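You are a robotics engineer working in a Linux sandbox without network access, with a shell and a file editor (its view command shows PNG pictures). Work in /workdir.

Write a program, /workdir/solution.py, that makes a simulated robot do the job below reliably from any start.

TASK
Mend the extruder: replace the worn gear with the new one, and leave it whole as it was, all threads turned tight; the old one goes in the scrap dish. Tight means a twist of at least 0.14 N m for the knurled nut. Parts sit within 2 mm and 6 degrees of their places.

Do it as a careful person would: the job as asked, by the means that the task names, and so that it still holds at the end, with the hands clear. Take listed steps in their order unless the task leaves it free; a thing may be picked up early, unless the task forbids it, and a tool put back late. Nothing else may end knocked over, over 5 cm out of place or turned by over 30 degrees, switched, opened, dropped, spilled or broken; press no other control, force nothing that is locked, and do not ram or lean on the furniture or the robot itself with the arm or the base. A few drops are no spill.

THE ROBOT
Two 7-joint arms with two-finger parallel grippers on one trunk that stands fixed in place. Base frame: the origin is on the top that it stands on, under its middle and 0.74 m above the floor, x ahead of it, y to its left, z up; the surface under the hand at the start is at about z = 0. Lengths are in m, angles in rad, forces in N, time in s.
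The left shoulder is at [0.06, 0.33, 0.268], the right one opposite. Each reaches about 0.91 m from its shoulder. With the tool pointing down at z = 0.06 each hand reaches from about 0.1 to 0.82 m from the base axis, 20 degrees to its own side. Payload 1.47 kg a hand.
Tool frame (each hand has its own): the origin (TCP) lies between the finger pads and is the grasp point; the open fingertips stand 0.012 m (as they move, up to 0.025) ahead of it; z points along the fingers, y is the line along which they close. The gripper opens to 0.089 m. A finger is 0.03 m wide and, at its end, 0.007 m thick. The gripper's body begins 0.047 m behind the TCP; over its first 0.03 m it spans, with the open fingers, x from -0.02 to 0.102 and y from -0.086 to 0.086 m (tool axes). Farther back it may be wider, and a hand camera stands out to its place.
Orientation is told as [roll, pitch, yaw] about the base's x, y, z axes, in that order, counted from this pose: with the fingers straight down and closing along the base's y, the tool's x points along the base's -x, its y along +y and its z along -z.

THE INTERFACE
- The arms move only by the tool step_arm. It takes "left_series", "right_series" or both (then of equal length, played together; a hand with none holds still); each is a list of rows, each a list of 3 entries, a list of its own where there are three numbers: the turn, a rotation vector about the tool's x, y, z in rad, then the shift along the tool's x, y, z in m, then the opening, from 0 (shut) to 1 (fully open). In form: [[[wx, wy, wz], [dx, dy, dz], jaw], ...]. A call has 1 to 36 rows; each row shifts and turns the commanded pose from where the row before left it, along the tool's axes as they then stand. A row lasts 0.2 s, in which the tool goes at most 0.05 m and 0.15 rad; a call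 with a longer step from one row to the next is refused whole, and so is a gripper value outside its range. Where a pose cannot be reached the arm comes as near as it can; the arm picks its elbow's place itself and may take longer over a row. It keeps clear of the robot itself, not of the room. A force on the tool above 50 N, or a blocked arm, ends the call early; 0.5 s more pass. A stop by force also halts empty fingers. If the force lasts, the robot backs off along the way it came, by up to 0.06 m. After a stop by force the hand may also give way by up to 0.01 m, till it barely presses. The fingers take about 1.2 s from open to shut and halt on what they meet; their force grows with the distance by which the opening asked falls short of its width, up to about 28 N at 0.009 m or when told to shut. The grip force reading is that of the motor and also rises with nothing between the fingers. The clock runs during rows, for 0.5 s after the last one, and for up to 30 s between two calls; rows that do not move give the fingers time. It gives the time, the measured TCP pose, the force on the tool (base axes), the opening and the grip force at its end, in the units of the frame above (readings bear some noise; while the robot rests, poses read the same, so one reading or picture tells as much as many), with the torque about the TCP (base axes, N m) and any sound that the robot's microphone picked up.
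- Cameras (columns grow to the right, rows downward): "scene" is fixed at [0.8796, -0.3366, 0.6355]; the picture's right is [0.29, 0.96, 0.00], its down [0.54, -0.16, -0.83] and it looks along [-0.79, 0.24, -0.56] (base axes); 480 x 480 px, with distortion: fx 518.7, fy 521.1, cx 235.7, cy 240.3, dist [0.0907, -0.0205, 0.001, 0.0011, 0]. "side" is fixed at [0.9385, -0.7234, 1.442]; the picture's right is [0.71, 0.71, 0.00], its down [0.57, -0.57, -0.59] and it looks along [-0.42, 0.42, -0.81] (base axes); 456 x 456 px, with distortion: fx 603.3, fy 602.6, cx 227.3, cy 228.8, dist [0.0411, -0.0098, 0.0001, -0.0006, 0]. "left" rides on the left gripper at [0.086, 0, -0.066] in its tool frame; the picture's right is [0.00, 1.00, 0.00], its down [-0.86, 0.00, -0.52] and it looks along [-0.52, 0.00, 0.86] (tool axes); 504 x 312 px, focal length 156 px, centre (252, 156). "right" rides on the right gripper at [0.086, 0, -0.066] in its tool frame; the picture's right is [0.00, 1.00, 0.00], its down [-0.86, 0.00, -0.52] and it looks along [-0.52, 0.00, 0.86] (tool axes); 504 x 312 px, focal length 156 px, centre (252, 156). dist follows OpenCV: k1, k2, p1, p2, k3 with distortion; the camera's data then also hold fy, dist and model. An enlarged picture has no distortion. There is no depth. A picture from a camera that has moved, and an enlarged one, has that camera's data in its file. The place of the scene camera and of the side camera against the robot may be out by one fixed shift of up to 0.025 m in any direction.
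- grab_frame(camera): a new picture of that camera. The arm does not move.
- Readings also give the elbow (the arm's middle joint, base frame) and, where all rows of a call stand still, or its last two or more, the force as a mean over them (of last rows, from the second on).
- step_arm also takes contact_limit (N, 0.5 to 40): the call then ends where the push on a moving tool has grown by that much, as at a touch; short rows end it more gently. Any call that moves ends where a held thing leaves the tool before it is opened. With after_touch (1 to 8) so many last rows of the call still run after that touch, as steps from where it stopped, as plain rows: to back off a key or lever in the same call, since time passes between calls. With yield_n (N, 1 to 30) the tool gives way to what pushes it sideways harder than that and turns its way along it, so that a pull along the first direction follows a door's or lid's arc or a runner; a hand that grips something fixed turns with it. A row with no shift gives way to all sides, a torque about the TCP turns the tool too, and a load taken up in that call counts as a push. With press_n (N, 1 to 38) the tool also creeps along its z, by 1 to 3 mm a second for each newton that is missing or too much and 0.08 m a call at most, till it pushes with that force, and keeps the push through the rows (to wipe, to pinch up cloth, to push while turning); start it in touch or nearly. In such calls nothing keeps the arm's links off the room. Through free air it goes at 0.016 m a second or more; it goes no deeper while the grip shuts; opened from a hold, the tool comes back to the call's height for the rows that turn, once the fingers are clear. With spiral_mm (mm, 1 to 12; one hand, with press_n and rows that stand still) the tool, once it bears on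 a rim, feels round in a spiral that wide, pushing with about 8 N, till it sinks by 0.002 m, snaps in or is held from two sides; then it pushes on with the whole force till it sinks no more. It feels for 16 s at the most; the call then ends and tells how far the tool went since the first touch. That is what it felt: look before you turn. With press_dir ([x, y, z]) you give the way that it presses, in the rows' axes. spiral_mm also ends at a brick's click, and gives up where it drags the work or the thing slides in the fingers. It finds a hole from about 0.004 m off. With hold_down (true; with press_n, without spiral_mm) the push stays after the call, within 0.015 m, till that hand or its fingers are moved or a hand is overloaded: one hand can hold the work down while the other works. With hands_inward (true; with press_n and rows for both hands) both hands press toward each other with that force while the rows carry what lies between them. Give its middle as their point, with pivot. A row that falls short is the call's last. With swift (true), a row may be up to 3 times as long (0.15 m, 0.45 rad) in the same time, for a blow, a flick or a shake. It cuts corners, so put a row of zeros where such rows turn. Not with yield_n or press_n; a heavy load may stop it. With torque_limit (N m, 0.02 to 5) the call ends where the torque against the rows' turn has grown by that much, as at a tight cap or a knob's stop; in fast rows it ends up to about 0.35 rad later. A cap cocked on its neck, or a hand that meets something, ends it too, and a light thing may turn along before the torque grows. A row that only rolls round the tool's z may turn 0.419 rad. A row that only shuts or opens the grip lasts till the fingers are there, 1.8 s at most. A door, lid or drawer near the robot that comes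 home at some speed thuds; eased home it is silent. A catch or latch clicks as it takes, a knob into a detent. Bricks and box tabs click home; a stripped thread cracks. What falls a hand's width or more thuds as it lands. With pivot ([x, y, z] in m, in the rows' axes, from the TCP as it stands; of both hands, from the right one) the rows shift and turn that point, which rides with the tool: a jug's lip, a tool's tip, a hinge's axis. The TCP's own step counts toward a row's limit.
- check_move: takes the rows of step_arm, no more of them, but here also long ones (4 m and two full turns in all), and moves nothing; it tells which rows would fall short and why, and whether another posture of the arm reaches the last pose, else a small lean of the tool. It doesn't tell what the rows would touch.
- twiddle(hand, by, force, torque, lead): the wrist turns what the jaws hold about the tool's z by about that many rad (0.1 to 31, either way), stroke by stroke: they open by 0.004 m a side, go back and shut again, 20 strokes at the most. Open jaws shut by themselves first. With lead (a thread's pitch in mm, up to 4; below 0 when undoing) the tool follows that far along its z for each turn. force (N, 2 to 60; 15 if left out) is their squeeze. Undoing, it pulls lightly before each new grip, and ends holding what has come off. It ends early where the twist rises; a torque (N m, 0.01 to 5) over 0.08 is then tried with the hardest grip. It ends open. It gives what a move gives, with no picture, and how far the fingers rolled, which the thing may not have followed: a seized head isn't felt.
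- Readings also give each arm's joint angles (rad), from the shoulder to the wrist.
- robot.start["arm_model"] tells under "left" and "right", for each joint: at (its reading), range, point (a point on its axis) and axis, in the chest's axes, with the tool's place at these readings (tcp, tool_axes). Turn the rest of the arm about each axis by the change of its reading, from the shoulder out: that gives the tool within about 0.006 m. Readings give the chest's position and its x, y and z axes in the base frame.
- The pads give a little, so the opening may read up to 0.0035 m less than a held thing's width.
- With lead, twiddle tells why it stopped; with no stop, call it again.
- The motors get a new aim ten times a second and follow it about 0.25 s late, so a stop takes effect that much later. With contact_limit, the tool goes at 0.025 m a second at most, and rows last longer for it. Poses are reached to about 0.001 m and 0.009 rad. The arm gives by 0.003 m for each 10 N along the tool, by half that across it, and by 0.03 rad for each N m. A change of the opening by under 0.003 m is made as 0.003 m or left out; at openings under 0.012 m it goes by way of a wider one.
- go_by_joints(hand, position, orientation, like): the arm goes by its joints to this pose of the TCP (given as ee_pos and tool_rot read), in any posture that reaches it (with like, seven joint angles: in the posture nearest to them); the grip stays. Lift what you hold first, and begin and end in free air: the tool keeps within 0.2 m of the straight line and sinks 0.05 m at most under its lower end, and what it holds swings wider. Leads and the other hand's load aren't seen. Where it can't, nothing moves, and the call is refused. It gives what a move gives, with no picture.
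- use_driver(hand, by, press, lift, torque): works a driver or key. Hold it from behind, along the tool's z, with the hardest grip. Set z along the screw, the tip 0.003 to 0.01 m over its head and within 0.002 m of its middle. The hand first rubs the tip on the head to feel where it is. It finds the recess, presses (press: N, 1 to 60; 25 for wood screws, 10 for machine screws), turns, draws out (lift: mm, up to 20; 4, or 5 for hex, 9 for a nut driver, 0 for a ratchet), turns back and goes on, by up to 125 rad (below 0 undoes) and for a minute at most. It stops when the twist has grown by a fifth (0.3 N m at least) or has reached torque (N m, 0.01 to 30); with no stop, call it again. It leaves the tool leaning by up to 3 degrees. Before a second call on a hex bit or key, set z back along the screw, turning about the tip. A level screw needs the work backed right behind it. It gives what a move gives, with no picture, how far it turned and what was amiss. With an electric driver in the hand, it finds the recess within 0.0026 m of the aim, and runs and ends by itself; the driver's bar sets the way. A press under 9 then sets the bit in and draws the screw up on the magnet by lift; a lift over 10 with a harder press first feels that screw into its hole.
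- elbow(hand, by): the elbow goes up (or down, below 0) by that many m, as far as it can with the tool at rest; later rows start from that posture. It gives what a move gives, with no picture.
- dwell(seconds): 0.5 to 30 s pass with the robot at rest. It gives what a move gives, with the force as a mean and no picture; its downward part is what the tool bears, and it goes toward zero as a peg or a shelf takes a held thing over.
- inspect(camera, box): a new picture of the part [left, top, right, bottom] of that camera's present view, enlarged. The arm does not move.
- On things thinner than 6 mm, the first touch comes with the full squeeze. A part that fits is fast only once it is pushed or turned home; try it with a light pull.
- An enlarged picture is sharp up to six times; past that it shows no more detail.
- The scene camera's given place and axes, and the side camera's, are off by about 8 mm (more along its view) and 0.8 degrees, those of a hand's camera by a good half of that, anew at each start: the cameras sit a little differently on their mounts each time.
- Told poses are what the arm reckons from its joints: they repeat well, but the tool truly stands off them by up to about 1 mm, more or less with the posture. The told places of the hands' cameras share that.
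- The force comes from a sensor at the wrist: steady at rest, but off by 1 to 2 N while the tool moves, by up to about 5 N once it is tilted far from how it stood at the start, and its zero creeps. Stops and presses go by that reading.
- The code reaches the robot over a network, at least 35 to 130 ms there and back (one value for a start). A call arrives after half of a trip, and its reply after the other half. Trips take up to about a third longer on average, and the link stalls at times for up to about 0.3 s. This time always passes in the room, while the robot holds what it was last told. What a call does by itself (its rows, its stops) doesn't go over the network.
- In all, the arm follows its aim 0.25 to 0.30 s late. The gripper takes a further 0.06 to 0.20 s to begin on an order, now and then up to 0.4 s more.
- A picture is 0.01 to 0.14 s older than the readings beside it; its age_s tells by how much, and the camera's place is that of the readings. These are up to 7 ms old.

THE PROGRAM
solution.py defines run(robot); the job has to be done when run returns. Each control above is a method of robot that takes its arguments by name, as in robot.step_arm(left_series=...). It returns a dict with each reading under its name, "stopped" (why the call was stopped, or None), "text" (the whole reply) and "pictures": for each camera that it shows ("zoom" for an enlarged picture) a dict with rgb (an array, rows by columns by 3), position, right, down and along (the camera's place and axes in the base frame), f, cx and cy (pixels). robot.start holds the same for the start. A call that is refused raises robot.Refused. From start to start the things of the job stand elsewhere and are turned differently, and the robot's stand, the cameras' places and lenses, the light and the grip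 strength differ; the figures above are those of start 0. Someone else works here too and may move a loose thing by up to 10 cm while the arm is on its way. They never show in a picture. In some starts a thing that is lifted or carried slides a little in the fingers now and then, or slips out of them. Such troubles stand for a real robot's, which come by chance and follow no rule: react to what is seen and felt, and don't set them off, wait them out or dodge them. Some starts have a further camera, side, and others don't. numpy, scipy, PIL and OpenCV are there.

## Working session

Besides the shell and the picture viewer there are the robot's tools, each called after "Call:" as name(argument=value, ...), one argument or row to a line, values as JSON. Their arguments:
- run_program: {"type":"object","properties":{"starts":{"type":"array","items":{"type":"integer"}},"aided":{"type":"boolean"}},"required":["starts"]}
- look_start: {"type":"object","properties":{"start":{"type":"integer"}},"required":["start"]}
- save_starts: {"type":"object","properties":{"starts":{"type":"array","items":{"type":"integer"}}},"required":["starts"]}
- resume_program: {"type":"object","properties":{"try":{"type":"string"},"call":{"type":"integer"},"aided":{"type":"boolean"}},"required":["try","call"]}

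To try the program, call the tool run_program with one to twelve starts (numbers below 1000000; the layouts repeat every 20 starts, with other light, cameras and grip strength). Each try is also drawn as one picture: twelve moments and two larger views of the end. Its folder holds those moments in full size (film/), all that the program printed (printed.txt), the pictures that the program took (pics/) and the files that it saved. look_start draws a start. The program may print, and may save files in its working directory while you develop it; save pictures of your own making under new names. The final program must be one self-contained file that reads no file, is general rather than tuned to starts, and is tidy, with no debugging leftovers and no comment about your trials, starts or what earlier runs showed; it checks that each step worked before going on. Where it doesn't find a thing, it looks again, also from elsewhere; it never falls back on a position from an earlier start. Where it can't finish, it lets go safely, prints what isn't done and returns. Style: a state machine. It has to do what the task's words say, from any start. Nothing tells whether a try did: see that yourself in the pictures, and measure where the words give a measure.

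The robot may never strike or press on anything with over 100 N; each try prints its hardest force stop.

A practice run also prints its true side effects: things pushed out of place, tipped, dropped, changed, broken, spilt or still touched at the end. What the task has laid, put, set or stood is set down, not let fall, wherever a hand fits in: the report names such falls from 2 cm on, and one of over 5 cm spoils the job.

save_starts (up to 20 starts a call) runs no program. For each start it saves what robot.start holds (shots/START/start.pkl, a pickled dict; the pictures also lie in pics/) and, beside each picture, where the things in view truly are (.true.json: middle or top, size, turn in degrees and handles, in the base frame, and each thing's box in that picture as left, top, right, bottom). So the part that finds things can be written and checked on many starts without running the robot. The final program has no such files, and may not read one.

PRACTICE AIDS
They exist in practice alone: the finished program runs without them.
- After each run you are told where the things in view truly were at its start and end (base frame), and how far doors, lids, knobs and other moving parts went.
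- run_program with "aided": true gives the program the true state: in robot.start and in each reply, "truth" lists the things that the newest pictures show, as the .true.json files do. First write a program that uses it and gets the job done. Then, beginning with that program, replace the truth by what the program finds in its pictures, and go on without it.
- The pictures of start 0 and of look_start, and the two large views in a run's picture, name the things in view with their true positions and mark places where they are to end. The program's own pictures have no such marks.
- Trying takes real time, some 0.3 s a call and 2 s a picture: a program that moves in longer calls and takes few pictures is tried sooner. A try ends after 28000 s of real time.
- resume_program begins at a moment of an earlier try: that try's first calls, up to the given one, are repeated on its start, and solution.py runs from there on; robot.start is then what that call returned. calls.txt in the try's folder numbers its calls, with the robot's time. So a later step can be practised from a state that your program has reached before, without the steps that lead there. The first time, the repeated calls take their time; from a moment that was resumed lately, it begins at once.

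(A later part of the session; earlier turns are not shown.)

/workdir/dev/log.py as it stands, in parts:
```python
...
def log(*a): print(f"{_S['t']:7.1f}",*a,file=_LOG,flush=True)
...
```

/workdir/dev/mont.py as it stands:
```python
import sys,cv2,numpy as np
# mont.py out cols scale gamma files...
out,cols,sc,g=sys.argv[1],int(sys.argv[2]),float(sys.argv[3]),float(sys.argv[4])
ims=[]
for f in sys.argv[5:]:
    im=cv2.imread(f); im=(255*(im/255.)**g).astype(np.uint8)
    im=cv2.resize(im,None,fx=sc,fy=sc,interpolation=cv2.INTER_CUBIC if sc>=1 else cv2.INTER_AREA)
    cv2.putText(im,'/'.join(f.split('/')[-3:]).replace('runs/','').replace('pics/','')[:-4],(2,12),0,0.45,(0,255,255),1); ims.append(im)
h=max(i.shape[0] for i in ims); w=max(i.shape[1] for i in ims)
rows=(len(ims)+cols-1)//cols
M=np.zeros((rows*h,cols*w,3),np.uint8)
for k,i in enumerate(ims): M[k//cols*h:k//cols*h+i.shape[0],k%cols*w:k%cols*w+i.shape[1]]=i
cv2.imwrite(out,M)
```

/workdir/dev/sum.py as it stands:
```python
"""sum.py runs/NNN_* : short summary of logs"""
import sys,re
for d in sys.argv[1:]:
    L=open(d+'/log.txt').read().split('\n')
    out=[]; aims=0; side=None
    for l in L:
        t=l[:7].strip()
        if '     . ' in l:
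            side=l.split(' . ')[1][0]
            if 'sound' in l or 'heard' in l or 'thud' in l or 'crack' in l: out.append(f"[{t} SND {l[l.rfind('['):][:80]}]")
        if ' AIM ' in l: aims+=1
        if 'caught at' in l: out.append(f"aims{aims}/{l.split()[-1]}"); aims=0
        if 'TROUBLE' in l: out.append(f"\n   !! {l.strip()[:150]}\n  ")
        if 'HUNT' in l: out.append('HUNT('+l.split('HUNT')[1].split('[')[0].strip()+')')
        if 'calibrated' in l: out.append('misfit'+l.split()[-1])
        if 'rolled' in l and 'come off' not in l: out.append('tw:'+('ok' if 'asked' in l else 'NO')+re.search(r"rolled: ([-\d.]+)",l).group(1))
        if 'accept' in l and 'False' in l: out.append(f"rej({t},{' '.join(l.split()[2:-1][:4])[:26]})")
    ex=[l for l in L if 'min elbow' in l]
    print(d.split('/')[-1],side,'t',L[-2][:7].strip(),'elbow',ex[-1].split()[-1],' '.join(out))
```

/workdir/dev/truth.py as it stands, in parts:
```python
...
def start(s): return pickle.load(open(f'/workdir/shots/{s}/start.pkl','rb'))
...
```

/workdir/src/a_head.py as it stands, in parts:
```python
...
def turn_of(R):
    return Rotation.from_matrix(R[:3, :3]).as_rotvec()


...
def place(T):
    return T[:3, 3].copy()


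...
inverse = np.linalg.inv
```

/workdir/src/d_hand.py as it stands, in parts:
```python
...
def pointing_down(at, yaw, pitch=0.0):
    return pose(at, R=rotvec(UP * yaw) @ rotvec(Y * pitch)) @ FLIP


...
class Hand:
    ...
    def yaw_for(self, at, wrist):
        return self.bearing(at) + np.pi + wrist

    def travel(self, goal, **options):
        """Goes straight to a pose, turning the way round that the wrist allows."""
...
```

```bash
cd /workdir; python3 dev/sum.py runs/022* | cut -c1-400 | awk '!/^ *$/' | head -90
```

```text
022_start1 l t 1118.3 elbow -0.08 misfit0.44 rej(172.0,nut v32 False q0.43) 
   !! 172.0 TROUBLE undo_nut Trouble('the nut is not to be seen on its stud')
   rej(175.3,nut v34 False q0.42) 
   !! 175.3 TROUBLE undo_nut Trouble('the nut is not to be seen on its stud')
   HUNT(new gear) rej(369.5,new gear v65 False) HUNT(new gear) 
   !! 389.6 TROUBLE fit_gear Trouble('a finger met something beside the new gear')
   rej(397.5,new gear v69 False) HUNT(new gear) 
   !! 415.1 TROUBLE fit_gear Trouble('a finger met something beside the new gear')
   !! 433.1 TROUBLE fit_gear Trouble('a finger met something beside the new gear')
   !! 453.8 TROUBLE fit_gear Trouble('a finger met something beside the new gear')
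   !! 475.2 TROUBLE fit_gear Trouble('a finger met something beside the new gear')
   rej(486.9,new gear v76 False) HUNT(new gear) aims1/10.58 rej(548.2,extruder v93 False q0.57) rej(551.4,extruder v94 False q0.55) aims1/9.28 aims1/4.75 tw:ok0.175 
   !! 826.8 TROUBLE start_nut Trouble('the nut does not find its way on')
   !! 927.1 TROUBLE start_nut Trouble('the nut does not find its way on')
   !! 950.0 TROUBLE start_nut Trouble('the nut did not lie well in the fingers')
   aims37/4.83 tw:ok0.157 rej(1084.4,nut v271 False q0.49) rej(1086.3,nut v273 False q0.43) 
   !! 1100.3 TROUBLE start_nut Trouble('the nut does not come free')
   !! 1113.8 TROUBLE start_nut Trouble('the nut does not come free')
022_start2 l t 738.8 elbow -0.021 misfit0.81 HUNT(new gear) rej(349.1,new gear v61 False) HUNT(new gear) 
   !! 363.8 TROUBLE fit_gear Trouble('a finger met something beside the new gear')
   !! 381.4 TROUBLE fit_gear Trouble('a finger met something beside the new gear')
   rej(389.7,new gear v66 False) HUNT(new gear) rej(396.9,new gear v69 False) HUNT(new gear) rej(404.4,new gear v72 False) HUNT(new gear) 
   !! 405.9 TROUBLE fit_gear Trouble('the new gear cannot be seen clearly')
   aims1/11.46 aims1/7.93 aims1/4.67 tw:ok0.175 aims1/4.68 tw:ok0.175
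022_start4 r t 746.9 elbow -0.0389 misfit1.18 rej(174.8,nut v33 False q0.32) 
   !! 174.8 TROUBLE undo_nut Trouble('the nut is not to be seen on its stud')
   rej(177.2,nut v35 False q0.48) 
   !! 177.2 TROUBLE undo_nut Trouble('the nut is not to be seen on its stud')
   HUNT(new gear) rej(352.0,new gear v66 False) aims2/11.89 aims1/8.8 aims1/4.36 tw:ok0.262 aims1/4.75 tw:ok0.017 rej(675.9,nut v127 False q0.30) rej(677.4,nut v129 False q0.33) 
   !! 690.9 TROUBLE start_nut Trouble('the nut does not come free')
   !! 703.6 TROUBLE start_nut Trouble('the nut does not come free')
   !! 716.4 TROUBLE start_nut Trouble('the nut does not come free')
   !! 729.7 TROUBLE start_nut Trouble('the nut does not come free')
   !! 742.5 TROUBLE start_nut Trouble('the nut does not come free')
022_start5 l t 91.0 elbow -0.017 misfit0.75 
   !! 49.7 TROUBLE undo_nut Trouble('the hand cannot reach the place')
   !! 56.8 TROUBLE undo_nut Trouble('the hand cannot reach the place')
   !! 65.0 TROUBLE undo_nut Trouble('the hand cannot reach the place')
   !! 72.1 TROUBLE undo_nut Trouble('the hand cannot reach the place')
   !! 79.7 TROUBLE undo_nut Trouble('the hand cannot reach the place')
   !! 88.2 TROUBLE undo_nut Trouble('the hand cannot reach the place')
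022_start6 r t 603.6 elbow -0.1791 misfit0.50 [310.5 SND ['heard: thud']] rej(311.9,cover v48 False q0.35) 
   !! 311.9 TROUBLE park_cover Trouble('the cover does not stand where it was put')
   rej(318.1,cover v49 False q0.24) HUNT(cover) rej(324.6,cover v52 False q0.38) HUNT(cover) rej(337.5,cover v57 False q0.57) rej(337.5,cover v58 False q0.57) rej(358.4,cover v64 False q0.58) rej(364.6,cover v66 False q0.44) rej(371.8,cover v69 False q0.43) rej(371.8,cover v70 False q0.47) rej(371.8,cover v71 False q0.47) rej(371.8,cover v72 False q0.39) rej(381.8,cover v75 False q0.41) rej(381.8,
   !! 531.4 TROUBLE park_cover Trouble('the cover does not come free')
   !! 547.7 TROUBLE park_cover Trouble('the cover does not come free')
   !! 563.2 TROUBLE park_cover Trouble('the cover does not come free')
   !! 580.3 TROUBLE park_cover Trouble('the cover does not come free')
   !! 597.1 TROUBLE park_cover Trouble('the cover does not come free')
022_start7 r t 698.7 elbow -0.052 misfit0.41 HUNT(new gear) aims2/10.59 aims2/9.26 aims1/4.62 tw:ok0.175 rej(552.5,nut v107 False q0.07) 
   !! 552.5 TROUBLE start_nut Trouble('the nut is not between the fingers')
   rej(561.5,nut v108 False q0.00) HUNT(nut) aims1/4.61 tw:ok0.017
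022_start8 l t 759.2 elbow 0.0292 misfit0.37 rej(174.3,nut v31 False q0.52) 
   !! 174.3 TROUBLE undo_nut Trouble('the nut is not to be seen on its stud')
   rej(176.9,nut v33 False q0.51) 
   !! 176.9 TROUBLE undo_nut Trouble('the nut is not to be seen on its stud')
   HUNT(new gear) rej(359.3,new gear v64 False) aims1/10.29 aims1/8.7 aims1/4.45 tw:ok0.017 aims1/4.71 tw:ok0.279 rej(690.1,nut v120 False q0.52) rej(691.6,nut v122 False q0.49) 
   !! 704.3 TROUBLE start_nut Trouble('the nut does not come free')
   !! 716.7 TROUBLE start_nut Trouble('the nut does not come free')
   !! 729.6 TROUBLE start_nut Trouble('the nut does not come free')
   !! 743.0 TROUBLE start_nut Trouble('the nut does not come free')
   !! 754.8 TROUBLE start_nut Trouble('the nut does not come free')
022_start9 r t 737.0 elbow -0.096 misfit0.47 HUNT(new gear) aims1/10.67 rej(412.1,cover v74 False q0.20) 
   !! 412.1 TROUBLE fit_cover Trouble('the cover is not between the fingers')
   rej(419.8,cover v75 False q0.10) HUNT(cover) aims1/9.63 aims1/4.28 tw:NO0.506 tw:ok0.209 aims1/4.52 tw:NO0.506 tw:ok0.175
```

```bash
cd /workdir && cat > dev/lg <<'E'
#!/bin/sh
# lg run t0 t1
awk -v a=$2 -v b=$3 '$1>=a && $1<=b' /workdir/runs/$1/log.txt | sed 's/  */ /g' | cut -c1-${4:-150}
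E
chmod +x dev/lg; grep -n -m1 TROUBLE runs/022_start4/log.txt; dev/lg 022_start4 40 60; dev/lg 022_start5 75 82
```

```text
125:  174.8 TROUBLE undo_nut Trouble('the nut is not to be seen on its stud')
 42.7 . r [356.9 -18. 239.3] y-0.73 wr1.68 q3 0.54 ex0.05 F [ 0. -0.2 -0.1] Tz 0.01 w 0.0888 
 42.7 STATE undo_nut 0 min elbow x -0.0389
 45.9 . r [358.6 -17.8 144.3] y-2.34 wr0.00 q3 0.64 ex0.09 F [ 0.2 -0.2 0.2] Tz 0.01 w 0.0888 
 45.9 accept cover v17 True q0.84 [357.95 -17.47 84.99] yaw 176.1 tilt [-0.3 -1.1]
 45.9 accept nut v18 True q0.96 [394.26 -20.22 97.59] yaw 11.1 tilt [-0.2 0.5]
 47.8 . r [358.7 -17.9 144.4] y-2.34 wr0.00 q3 0.64 ex0.09 F [ 0.1 -0.2 0. ] Tz 0.0 w 0.034 
 51.6 . r [394.5 -20.3 144.6] y1.84 wr-2.09 q3 0.56 ex0.12 F [-0.1 -0.2 0.1] Tz 0.0 w 0.034 
 52.5 . r [394.1 -20.3 137.7] y1.84 wr-2.09 q3 0.56 ex0.12 F [ 0.2 -0.2 -0.1] Tz 0.02 w 0.034 
 54.3 . r [393.8 -20.9 112. ] y1.84 wr-2.14 q3 0.64 ex0.14 F [ 0.2 -0.5 -0.2] Tz 0.01 w 0.034 
 54.3 accept nut v19 True q0.96 [394.66 -20.74 97.15] yaw 10.9 tilt [0.2 0.3]
 55.2 . r [395.4 -20.6 111.9] y1.84 wr-2.14 q3 0.64 ex0.14 F [ 0.1 -0.2 0. ] Tz 0.02 w 0.034 
 56.6 . r [395.4 -20.5 111.9] y1.84 wr-2.15 q3 0.64 ex0.14 F [ 0. -0.2 0. ] Tz 0.01 w 0.0308 
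 57.5 . r [394.9 -20.1 112.3] y1.53 wr-2.45 q3 0.60 ex0.14 F [ 0. -0.2 0.1] Tz 0.0 w 0.0308 
 57.5 accept nut v20 True q0.98 [394.67 -20.6 96.87] yaw 10.9 tilt [0.2 0.2]
 58.4 . r [396.2 -20.5 112. ] y1.54 wr-2.43 q3 0.60 ex0.14 F [ 0.1 -0.2 0. ] Tz 0.01 w 0.0308 
 59.8 . r [395. -20.4 111.6] y1.54 wr-2.43 q3 0.60 ex0.14 F [-2.6 -0.3 0.4] Tz 0.02 w 0.022 
 75.6 . l [ 263.1 -176.5 144.9] y1.96 wr0.12 q3 0.38 ex0.14 F [0.2 0.1 0. ] Tz 0.01 w 0.0416 
 75.6 accept cover v25 True q0.81 [ 264.19 -176.4 82.93] yaw 39.1 tilt [0. 0.1]
 75.6 accept nut v26 True q0.91 [ 235.3 -199.85 95.97] yaw 8.8 tilt [-0.1 -1. ]
 77.0 . l [ 263.5 -176.5 145.1] y1.96 wr0.12 q3 0.38 ex0.14 F [0. 0.2 0. ] Tz 0.01 w 0.0336 
 79.7 . l [ 248. -189.5 144.4] y0.76 wr-0.98 q3 0.58 ex0.16 F [0.2 0.1 0.1] Tz 0.01 w 0.0336 
 79.7 TROUBLE undo_nut Trouble('the hand cannot reach the place')
 79.7 STATE recover 0 min elbow x -0.017
 80.8 . l [ 247.9 -189.4 144.2] y0.76 wr-0.98 q3 0.58 ex0.16 F [0.3 0. 0.2] Tz 0.01 w 0.0416 
 81.7 . l [ 247.9 -189.4 144.3] y0.76 wr-0.98 q3 0.58 ex0.16 F [0.3 0.1 0.1] Tz 0.01 w 0.0416 
 81.7 STATE undo_nut 0 min elbow x -0.017
```

```bash
cd /workdir && python3 dev/mont.py /tmp/m.png 3 0.8 0.7 runs/022_start4/v/0033.png runs/022_start4/v/0127.png runs/022_start8/v/0031.png runs/022_start1/v/0032.png runs/022_start1/v/0065.png runs/022_start2/v/0061.png runs/022_start7/v/0107.png runs/022_start9/v/0074.png runs/022_start1/v/0093.png; dev/lg 022_start4 168 184; dev/lg 022_start6 290 313
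```

```text
 169.5 . r [506.6 15.8 27.7] y-2.47 wr-0.27 q3 0.50 ex0.27 F [-0.1 -0.3 0.3] Tz 0.01 w 0.0212 stopped in row 15 (right hand): FORCE 
 170.7 . r [506.6 15.8 27.6] y-2.47 wr-0.27 q3 0.50 ex0.27 F [-0.1 -0.4 -0.1] Tz 0.01 w 0.0336 
 172.2 . r [506.1 14.5 67.5] y-2.47 wr-0.24 q3 0.54 ex0.25 F [-0.1 -0.2 -0.1] Tz -0.01 w 0.0336 
 172.2 accept nut v31 True q0.88 [505.3 15.16 13.24] yaw 173.2 tilt [-0. 0.2]
 172.2 STATE undo_nut 1 min elbow x -0.0389
 173.3 . r [505.7 14.6 143.9] y-2.47 wr-0.18 q3 0.59 ex0.22 F [-0.1 -0.5 -0.3] Tz 0.0 w 0.0336 
 174.8 . r [358.2 -17.8 145.3] y-2.33 wr0.01 q3 0.73 ex0.09 F [-0.2 -0.2 -0.2] Tz 0.01 w 0.0336 
 174.8 accept cover v32 True q0.86 [357.78 -18.15 84.08] yaw 176.3 tilt [-0.4 -0.4]
 174.8 detect NUT v33 q0.32 [321.13 -15.43 97.54] yaw 10.8 tilt [0.4 0.4]
 174.8 accept nut v33 False q0.32 [321.07 -15.47 97.46] yaw 10.9 tilt [0.4 0.3]
 174.8 TROUBLE undo_nut Trouble('the nut is not to be seen on its stud')
 174.8 STATE recover 1 min elbow x -0.0389
 176.4 . r [358.6 -17.5 145.4] y-2.33 wr0.01 q3 0.73 ex0.09 F [-0.1 -0.3 -0.1] Tz 0.01 w 0.0416 
 176.4 STATE undo_nut 1 min elbow x -0.0389
 177.2 . r [357.9 -18.3 145.3] y-2.33 wr0.02 q3 0.73 ex0.09 F [ 0. -0.3 -0.1] Tz 0.0 w 0.0416 
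 177.2 accept cover v34 True q0.85 [357.49 -18.03 83.88] yaw 176.3 tilt [-0.4 -0.4]
 177.2 detect NUT v35 q0.48 [320.74 -15.38 97.24] yaw 10.6 tilt [ 0.6 -0.3]
 177.2 accept nut v35 False q0.48 [320.74 -15.38 97.24] yaw 10.6 tilt [ 0.6 -0.3]
 177.2 TROUBLE undo_nut Trouble('the nut is not to be seen on its stud')
 177.2 STATE recover 1 min elbow x -0.0389
 178.9 . r [358. -18.3 145.4] y-2.33 wr0.02 q3 0.73 ex0.09 F [ 0.1 -0.3 -0.2] Tz 0.0 w 0.0496 
 178.9 STATE undo_nut 1 min elbow x -0.0389
 179.7 . r [357.2 -17.6 145.3] y-2.33 wr0.01 q3 0.73 ex0.09 F [ 0. -0.5 0. ] Tz 0.01 w 0.0496 
 179.7 accept cover v36 True q0.83 [357.77 -18.17 84.21] yaw 176.3 tilt [-0.4 -0.4]
 179.7 accept nut v37 True q0.76 [320.73 -15.7 97.25] yaw 11.0 tilt [0.2 0.2]
 181.3 . r [357.3 -17.3 144. ] y-2.33 wr0.01 q3 0.73 ex0.09 F [-0.1 -0.3 0. ] Tz 0.0 w 0.0336 
 290.4 . r [262.8 -46.3 145. ] y-3.10 wr-0.33 q3 -2.00 ex-0.10 F [ 0.5 -0.1 0.3] Tz 0.04 w 0.06 
 291.1 . r [262. -46.2 145.3] y-3.12 wr-0.35 q3 -1.99 ex-0.10 F [ 0.6 -0.4 0.9] Tz 0.05 w 0.06 
 292.6 . r [262.4 -46.6 124.3] y-3.13 wr-0.34 q3 -1.93 ex-0.09 F [ 0.4 -0.3 0.6] Tz 0.05 w 0.06 
 294.1 . r [262.8 -46.4 99.8] y-3.12 wr-0.31 q3 -1.83 ex-0.08 F [ 0.3 -0.4 0.6] Tz 0.04 w 0.06 
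 294.1 accept cover v45 True q0.90 [263.05 -46.25 82.91] yaw 1.0 tilt [ 0.5 -0. ]
 296.1 . r [262.6 -46.6 99.5] y-3.12 wr-0.31 q3 -1.83 ex-0.08 F [ 0.2 -0.6 1.1] Tz 0.04 w 0.046 
 298.1 . r [262.7 -46.8 119.8] y-3.12 wr-0.32 q3 -1.91 ex-0.09 F [ 0.2 -0.4 -0.2] Tz 0.04 w 0.046 
 298.1 grip cover v46 True q0.92 [ 0.03 0.14 -16.87] yaw 179.8 tilt [-0.5 -0.1] | at [263.25 -46.74 103.07]
 298.1 spot cover [ 0.505 -0.36 -0.0005]
 299.0 . r [263.3 -46.7 145.4] y-3.12 wr-0.34 q3 -2.00 ex-0.10 F [ 0.2 -0.3 0. ] Tz 0.04 w 0.046 
 301.8 . r [ 503.3 -360.7 144.1] y-3.13 wr0.06 q3 -2.15 ex0.12 F [ 0.1 -0.1 0.1] Tz 0.05 w 0.046 
 305.8 . r [ 505.3 -359.2 59.4] y-3.12 wr-0.19 q3 -2.30 ex0.17 F [ 0.5 -0.5 0.1] Tz 0.04 w 0.046 
 305.8 grip cover v47 True q0.90 [ 0.12 0.13 -16.93] yaw 179.8 tilt [-0.5 -0.1] | at [ 505.95 -359.46 42.88]
 309.5 . r [ 504.4 -359.8 15.8] y-3.12 wr-0.29 q3 -2.44 ex0.19 F [ 0.6 0. -0.2] Tz 0.05 w 0.046 
 310.5 . r [ 504.3 -359.5 16.1] y-3.12 wr-0.29 q3 -2.44 ex0.19 F [ 0.3 -0.6 0.6] Tz 0.05 w 0.0604 ['heard: thud']
 311.9 . r [ 503.8 -358.8 56.6] y-3.12 wr-0.20 q3 -2.31 ex0.17 F [ 0.2 -0.3 1. ] Tz 0.03 w 0.0604 
 311.9 detect COVER v48 q0.35 [ 498.8 -364.42 1.12] yaw 0.1 tilt [7.1 0.3]
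 311.9 accept cover v48 False q0.35 [ 498.8 -364.42 1.12] yaw 0.1 tilt [7.1 0.3]
 311.9 TROUBLE park_cover Trouble('the cover does not stand where it was put')
 311.9 STATE recover 0 min elbow x -0.0981
```

View /tmp/m.png

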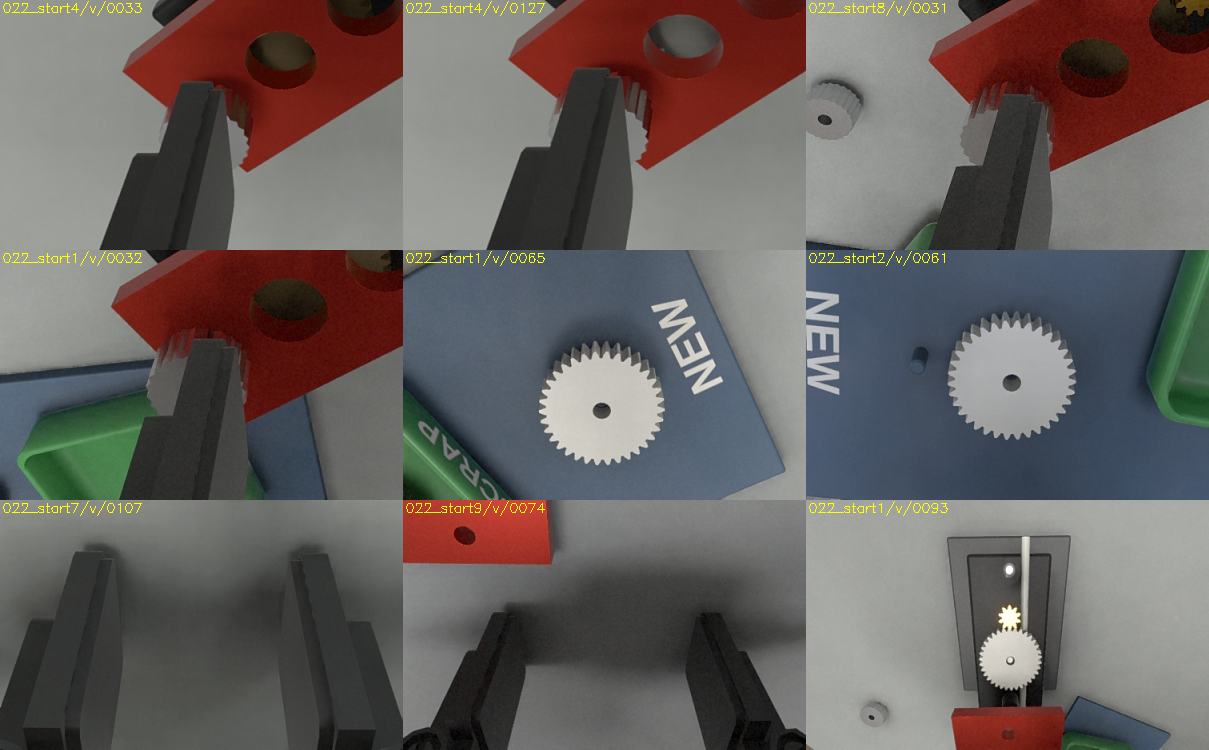

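```bash
cd /workdir && dev/lg 022_start2 340 366 | grep -v ' \. .*w 0.04' | head -30; echo; awk '/     \. /{n++; if(n%9==0) print $1,$4,$5,$6,$7,$8,$9,$10,$11,$12}' runs/022_start6/log.txt | head -32; python3 dev/mont.py /tmp/m.png 3 0.8 0.8 runs/022_start6/v/001[456].png; python3 -c "
import cv2,numpy as np
a=cv2.imread('/tmp/m.png'); b=cv2.resize(cv2.imread('runs/022_start6/room16.png'),None,fx=4,fy=4,interpolation=0); b=np.pad(b,((0,0),(0,a.shape[1]-b.shape[1]),(0,0))); cv2.imwrite('/tmp/m.png',np.vstack([a,b]))"
```

```text
 342.0 accept worn gear v56 True q0.89 [259.73 7.85 26.37] yaw -21.3 tilt [-0.1 -0.4]
 345.3 patch green v57 q0.95 [259.46 7.55 24.25] yaw 7.9 tilt [0. 0.]
 345.3 patch green v58 q0.94 [259.44 7.59 24.25] yaw 8.0 tilt [0. 0.]
 345.3 STATE fit_gear 0 min elbow x -0.0011
 345.3 HUNT new gear [0.3021 0.0514 0.006 ]
 346.9 detect GEAR v60 q0.79 [330.77 55.6 19.17] yaw 8.5 tilt [ 9.1 -28.7]
 346.9 accept new gear v60 True q0.79 [330.77 55.6 19.17] yaw 8.5 tilt [ 9.1 -28.7]
 349.1 detect GEAR v61 q0.53 [331.25 53.9 22.97] yaw 5.1 tilt [ 16.2 -34.8]
 349.1 accept new gear v61 False q0.53 [331.25 53.9 22.97] yaw 5.1 tilt [ 16.2 -34.8]
 349.1 HUNT new gear [0.3308 0.0556 0.0192]
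 351.1 detect GEAR v63 q0.71 [330.6 55.11 20.48] yaw 3.9 tilt [ 22.7 -25.1]
 351.1 accept new gear v63 True q0.71 [330.6 55.11 20.48] yaw 3.9 tilt [ 22.7 -25.1]
 353.8 detect GEAR v64 q0.59 [330.55 54.7 21.3 ] yaw -0.8 tilt [ 29.8 -28.9]
 353.8 accept new gear v64 True q0.59 [330.55 54.7 21.3 ] yaw -0.8 tilt [ 29.8 -28.9]
 363.8 TROUBLE fit_gear Trouble('a finger met something beside the new gear')
 363.8 STATE recover 0 min elbow x -0.0011
 364.8 . l [342.4 42.9 37.3] y2.54 wr0.28 q3 0.06 ex0.23 F [0.7 0.7 1.8] Tz 0.1 w 0.054 

20.8 [261.5 -54. 149.3] y-2.20 wr-0.00 q3 -0.03 ex0.08 F
47.5 [263. -45.4 144.2] y-2.20 wr-0.01 q3 0.00 ex0.04 F
62.6 [226. -46.5 111.5] y0.21 wr2.21 q3 -0.30 ex0.07 F
78.9 [225.3 -46.4 112.6] y1.83 wr-2.23 q3 0.38 ex0.01 F
96.2 [225.4 -46.5 113.6] y1.83 wr-2.21 q3 0.40 ex0.01 F
111.0 [225.4 -47.3 113.6] y2.97 wr-1.15 q3 0.21 ex0.03 F
168.1 [ 344.2 -164.5 26.5] y-2.52 wr0.07 q3 -0.63 ex0.11
181.7 [298.7 -45. 111.3] y1.96 wr-2.08 q3 -0.13 ex0.07 F
201.5 [298.7 -44.9 111.5] y0.20 wr2.38 q3 -0.51 ex0.09 F
219.0 [299.2 -45.5 113.2] y1.65 wr-2.36 q3 -0.06 ex0.07 F
237.9 [298.9 -45.3 114.4] y1.65 wr-2.37 q3 -0.04 ex0.07 F
254.9 [299.1 -45.5 115.1] y2.89 wr-1.16 q3 -0.18 ex0.07 F
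284.3 [359.8 55.5 26.6] y-2.26 wr0.53 q3 -0.96 ex0.05 F
298.1 [262.7 -46.8 119.8] y-3.12 wr-0.32 q3 -1.91 ex-0.09 F
318.1 [ 503.9 -359.8 145.3] y-3.12 wr0.04 q3 -2.10 ex0.12
350.0 [ 560.9 -298.5 199. ] y-3.08 wr-0.21 q3 -2.03
391.5 [ 561.2 -298.1 198.9] y-1.07 wr2.37 q3 -1.35 ex0.15
432.9 [ 560. -297.2 200.1] y1.21 wr-1.53 q3 -1.48 ex0.16
479.6 [ 321.8 -178.5 198.4] y1.67 wr-1.24 q3 -2.17 ex-0.10
522.5 [259.8 -46.8 144.9] y-3.12 wr-0.15 q3 -1.92 ex-0.14 F
536.9 [260.3 -46. 145.3] y-3.12 wr-0.16 q3 -1.92 ex-0.14 F
548.7 [259.9 -46.5 71.5] y-3.13 wr-0.11 q3 -1.67 ex-0.13 F
563.2 [260. -45.8 71.4] y-3.13 wr-0.12 q3 -1.67 ex-0.13 F
578.5 [260.2 -45.9 71.3] y-3.14 wr-0.12 q3 -1.67 ex-0.13 F
592.2 [259. -45.2 70.7] y3.14 wr-0.13 q3 -1.67 ex-0.13 F
```

View /tmp/m.png

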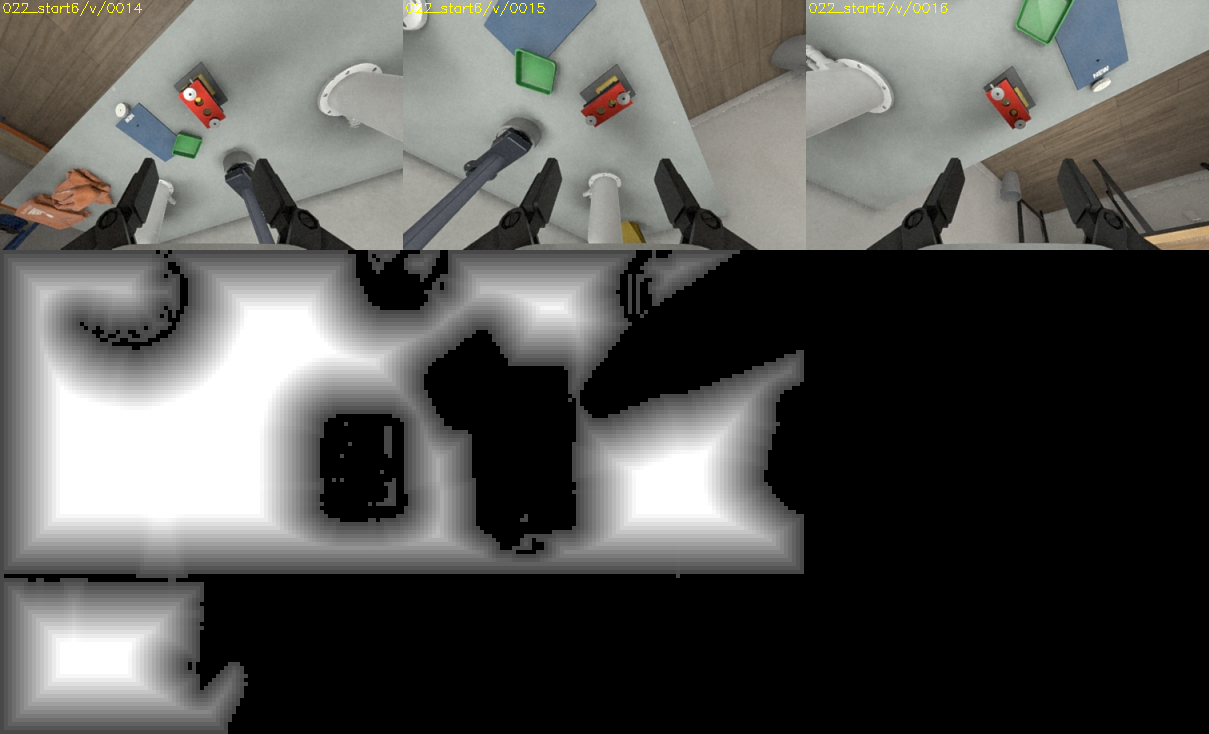

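```bash
cd /workdir && grep -E " (290.4|311.9) s" runs/022_start6/calls.txt; grep -E " 7[57].[06] s" runs/022_start5/calls.txt; cat > dev/x_el.py <<'E'
def run(robot):
    s='right'
    def show(r,tag): print(tag,r[s+'_ee_pos'],r[s+'_joint angles'],r[s+'_elbow'],r.get('stopped'),r['clock'])
    show(robot.start,'start')
    for by in (0.1,0.1):
        try: r=robot.elbow(hand=s,by=by); show(r,by); print([l for l in r['text'].split('\n') if not l.startswith(('left','right','chest'))])
        except robot.Refused as e: print('refused',e)
    r0=robot.start; q=list(r0[s+'_joint angles']); q=[q[0]+q[2],0,0,q[3],0,q[5],q[6]]
    try: r=robot.go_by_joints(hand=s,position=list(r0[s+'_ee_pos']),orientation=list(r0[s+'_tool_rot']),like=q); show(r,'joints')
    except robot.Refused as e: print('refused',e)
E
cp dev/x_el.py solution.py
```

```text
167 290.4 s step_arm
181 311.9 s step_arm
182 311.9 s inspect
60 75.6 s step_arm
61 75.6 s inspect
63 77.0 s step_arm
```

Call:
resume_program(
  try="022_start6",
  call=167,
)

```text
start 6: the program ran to its end; ended at 296 s after 3 calls; force stops 0; side effects: none; picture: runs/023_start6/film.png
truly, at the start (base frame, m): extruder middle [0.267, -0.045, 0.045], turned -179.0 degrees; new gear middle [0.353, 0.145, 0.01], turned 147.0 degrees; extruder cover middle [0.263, -0.045, 0.08], turned -179.0 degrees; knurled nut middle [0.3, -0.045, 0.09], turned -179.0 degrees; knurled nut middle [0.226, -0.046, 0.09], turned -179.0 degrees; worn gear middle [0.257, -0.046, 0.067], turned -179.0 degrees; scrap dish top [0.168, 0.084, 0.009], turned 33.0 degrees; parts board middle [0.246, 0.15, 0.009], turned 93.0 degrees; scrap dish middle [0.168, 0.083, 0.016], turned -147.0 degrees
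truly, at the end (base frame, m): extruder middle [0.263, -0.053, 0.045], turned 170.0 degrees; new gear middle [0.353, 0.145, 0.01], turned 147.0 degrees; extruder cover middle [0.259, -0.052, 0.08], turned 169.0 degrees; knurled nut middle [0.36, 0.056, 0.007], turned -6.0 degrees; knurled nut middle [0.344, -0.165, 0.007], turned -101.0 degrees; worn gear middle [0.254, -0.051, 0.067], turned 174.0 degrees; scrap dish top [0.168, 0.084, 0.009], turned 33.0 degrees; scrap dish middle [0.168, 0.083, 0.016], turned -147.0 degrees; parts board middle [0.246, 0.15, 0.009], turned 93.0 degrees; orange t-shirt middle [0.235, 0.566, 0.026], its own corners (two of the hem, then the upper outer ends) [[0.324, 0.519, 0.002], [0.207, 0.637, 0.002], [0.188, 0.615, 0.016], [0.258, 0.492, 0.001]], the middle of its top edge [0.127, 0.63, 0.008], 20% lying open
start [0.2628, -0.0461, 0.1452] [2.883, 0.716, -1.995, 2.545, 0.745, 1.077, 0.325] [-0.0978, -0.239, 0.5029] None 290.4
0.1 [0.2627, -0.0461, 0.145] [3.028, 0.559, -2.108, 2.564, 0.583, 0.972, 0.452] [-0.067, -0.2702, 0.5309] None 291.4
['clock: 291.4']
0.1 [0.2628, -0.046, 0.1452] [3.026, 0.56, -2.107, 2.564, 0.585, 0.974, 0.452] [-0.067, -0.2702, 0.5309] None 292.2
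['clock: 292.2']
joints [0.2629, -0.046, 0.1448] [0.548, -0.314, 0.4, 2.595, 0.162, 0.841, 0.785] [0.0111, -0.336, 0.5619] None 296.1
```

```bash
cd /workdir && cat > dev/x_el.py <<'E'
def run(robot):
    H=Hand(robot,'left'); R=Hand(robot,'right')
    def chk(tag,at):
        out=[]
        for w in np.arange(-2.4,2.5,0.6):
            for z in (0.145,0.11):
                g=pointing_down((*at,z),H.yaw_for(at,w)); step=inverse(H.tool)@g
                r=robot.check_move(left_series=[[list(map(float,turn_of(step))),list(map(float,place(step))),0.4]])
                out.append((round(w,1),z,r['text'][:210]))
        print(tag)
        for o in out[:6]+out[-2:]: print('  ',o)
        print([ (o[0],o[1]) for o in out if 'short' in o[2] and 'no row' not in o[2].lower()])
    chk('idle as is',(0.236,-0.2))
    print(robot.start['right_joint angles'],robot.start['right_elbow'])
    R.travel(pointing_down((0.15,-0.72,0.35),R.yaw_for((0.15,-0.72),R.wrist)))
    r=robot.dwell(seconds=0.5); print(r['right_joint angles'],r['right_elbow'])
    chk('idle sideways',(0.236,-0.2))
E
cat src/[a-e]_*.py dev/x_el.py > /tmp/sol2.py
```

```text
(no output)
```

```bash
cd /workdir && cp /tmp/sol2.py solution.py; python3 -c "
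import pickle,glob
s=pickle.load(open(sorted(glob.glob('shots/*/start.pkl'))[0],'rb'))
print([j['range'] for j in s['arm_model']['left']['joints']] if 'joints' in s['arm_model']['left'] else s['arm_model']['left'])"
```

```text
{'at': [0.48642, 0.08447, 0.16965, 1.68232, -0.01449, 1.37567, -2.4843], 'range': [[-3.05433, 3.05433], [-2.02458, 2.05949], [-3.05433, 3.05433], [-0.05236, 3.15905], [-3.05433, 3.05433], [-1.65806, 3.10669], [-3.05433, 3.05433]], 'point': [[0.06, 0.33, 0.0], [0.06, 0.33, 0.0], [0.0819, 0.3184, 0.292], [0.1233, 0.2865, 0.2876], [0.4017, 0.0727, 0.2973], [0.4017, 0.0727, 0.2973], [0.4618, 0.0262, 0.2004]], 'axis': [[0.0, 0.0, -1.0], [0.4674, 0.884, 0.0], [-0.0746, 0.0395, -0.9964], [0.6094, 0.7928, -0.0142], [-0.7762, 0.6001, 0.1936], [0.6117, 0.7911, -0.0001], [-0.0003, 0.0003, 1.0]], 'slides': [False, False, False, False, False, False, False], 'tcp': [0.4619, 0.0261, 0.0506], 'tool_axes': [[-1.0, 0.0009, -0.0003], [0.0009, 1.0, -0.0003], [0.0003, -0.0003, -1.0]]}
```

Call:
resume_program(
  try="022_start5",
  call=63,
)

```text
start 5: the program ran to its end; ended at 84 s after 40 calls; force stops 0; side effects: none; picture: runs/024_start5/film.png
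truly, at the start (base frame, m): extruder middle [0.262, -0.18, 0.045], turned 39.0 degrees; new gear middle [0.301, 0.043, 0.015], turned -18.0 degrees; extruder cover middle [0.265, -0.177, 0.08], turned 39.0 degrees; knurled nut middle [0.236, -0.2, 0.09], turned 39.0 degrees; knurled nut middle [0.293, -0.154, 0.09], turned 39.0 degrees; worn gear middle [0.269, -0.173, 0.067], turned 39.0 degrees; scrap dish top [0.212, 0.022, 0.01], turned 148.0 degrees; scrap dish middle [0.212, 0.022, 0.017], turned -32.0 degrees; parts board middle [0.239, 0.011, 0.009], turned 114.0 degrees
truly, at the end (base frame, m): extruder middle [0.262, -0.18, 0.045], turned 39.0 degrees; new gear middle [0.301, 0.043, 0.015], turned -18.0 degrees; extruder cover middle [0.265, -0.177, 0.08], turned 39.0 degrees; knurled nut middle [0.236, -0.2, 0.09], turned 39.0 degrees; knurled nut middle [0.293, -0.154, 0.09], turned 39.0 degrees; worn gear middle [0.269, -0.173, 0.067], turned 39.0 degrees; scrap dish top [0.212, 0.022, 0.01], turned 148.0 degrees; parts board middle [0.239, 0.011, 0.009], turned 114.0 degrees; scrap dish middle [0.212, 0.022, 0.017], turned -32.0 degrees
idle as is
   (np.float64(-2.4), 0.145, 'every row is in reach')
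   (np.float64(-2.4), 0.11, 'every row is in reach')
   (np.float64(-1.8), 0.145, 'left hand would fall short: row 1 (row 1: the arm would meet the other arm; short by 0.015 m and 0.785 rad; another posture of the arm reaches the last pose)')
   (np.float64(-1.8), 0.11, 'every row is in reach')
   (np.float64(-1.2), 0.145, 'left hand would fall short: row 1 (row 1: the arm would meet the other arm; short by 0.009 m and 0.314 rad; no clear posture reaches the last pose from here; it does with the tool turned by [-0.175, 0.209, 0.0]')
   (np.float64(-1.2), 0.11, 'every row is in reach')
   (np.float64(2.4), 0.145, 'every row is in reach')
   (np.float64(2.4), 0.11, 'every row is in reach')
[(np.float64(-1.8), 0.145), (np.float64(-1.2), 0.145)]
[-1.051, -0.335, 0.386, 2.147, 0.129, 1.309, 2.403] [0.052, -0.276, 0.5609]
[-1.347, -0.267, 0.002, 1.967, -0.003, 1.44, 2.403] [0.0541, -0.304, 0.5651]
idle sideways
   (np.float64(-2.4), 0.145, 'every row is in reach')
   (np.float64(-2.4), 0.11, 'every row is in reach')
   (np.float64(-1.8), 0.145, 'every row is in reach')
   (np.float64(-1.8), 0.11, 'every row is in reach')
   (np.float64(-1.2), 0.145, 'left hand would fall short: row 1 (row 1: the arm would meet the other arm; short by 0.004 m and 0.122 rad; no clear posture reaches the last pose from here; it does with the tool turned by [-0.209, -0.175, 0.0')
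   (np.float64(-1.2), 0.11, 'every row is in reach')
   (np.float64(2.4), 0.145, 'every row is in reach')
   (np.float64(2.4), 0.11, 'every row is in reach')
[(np.float64(-1.2), 0.145)]
```

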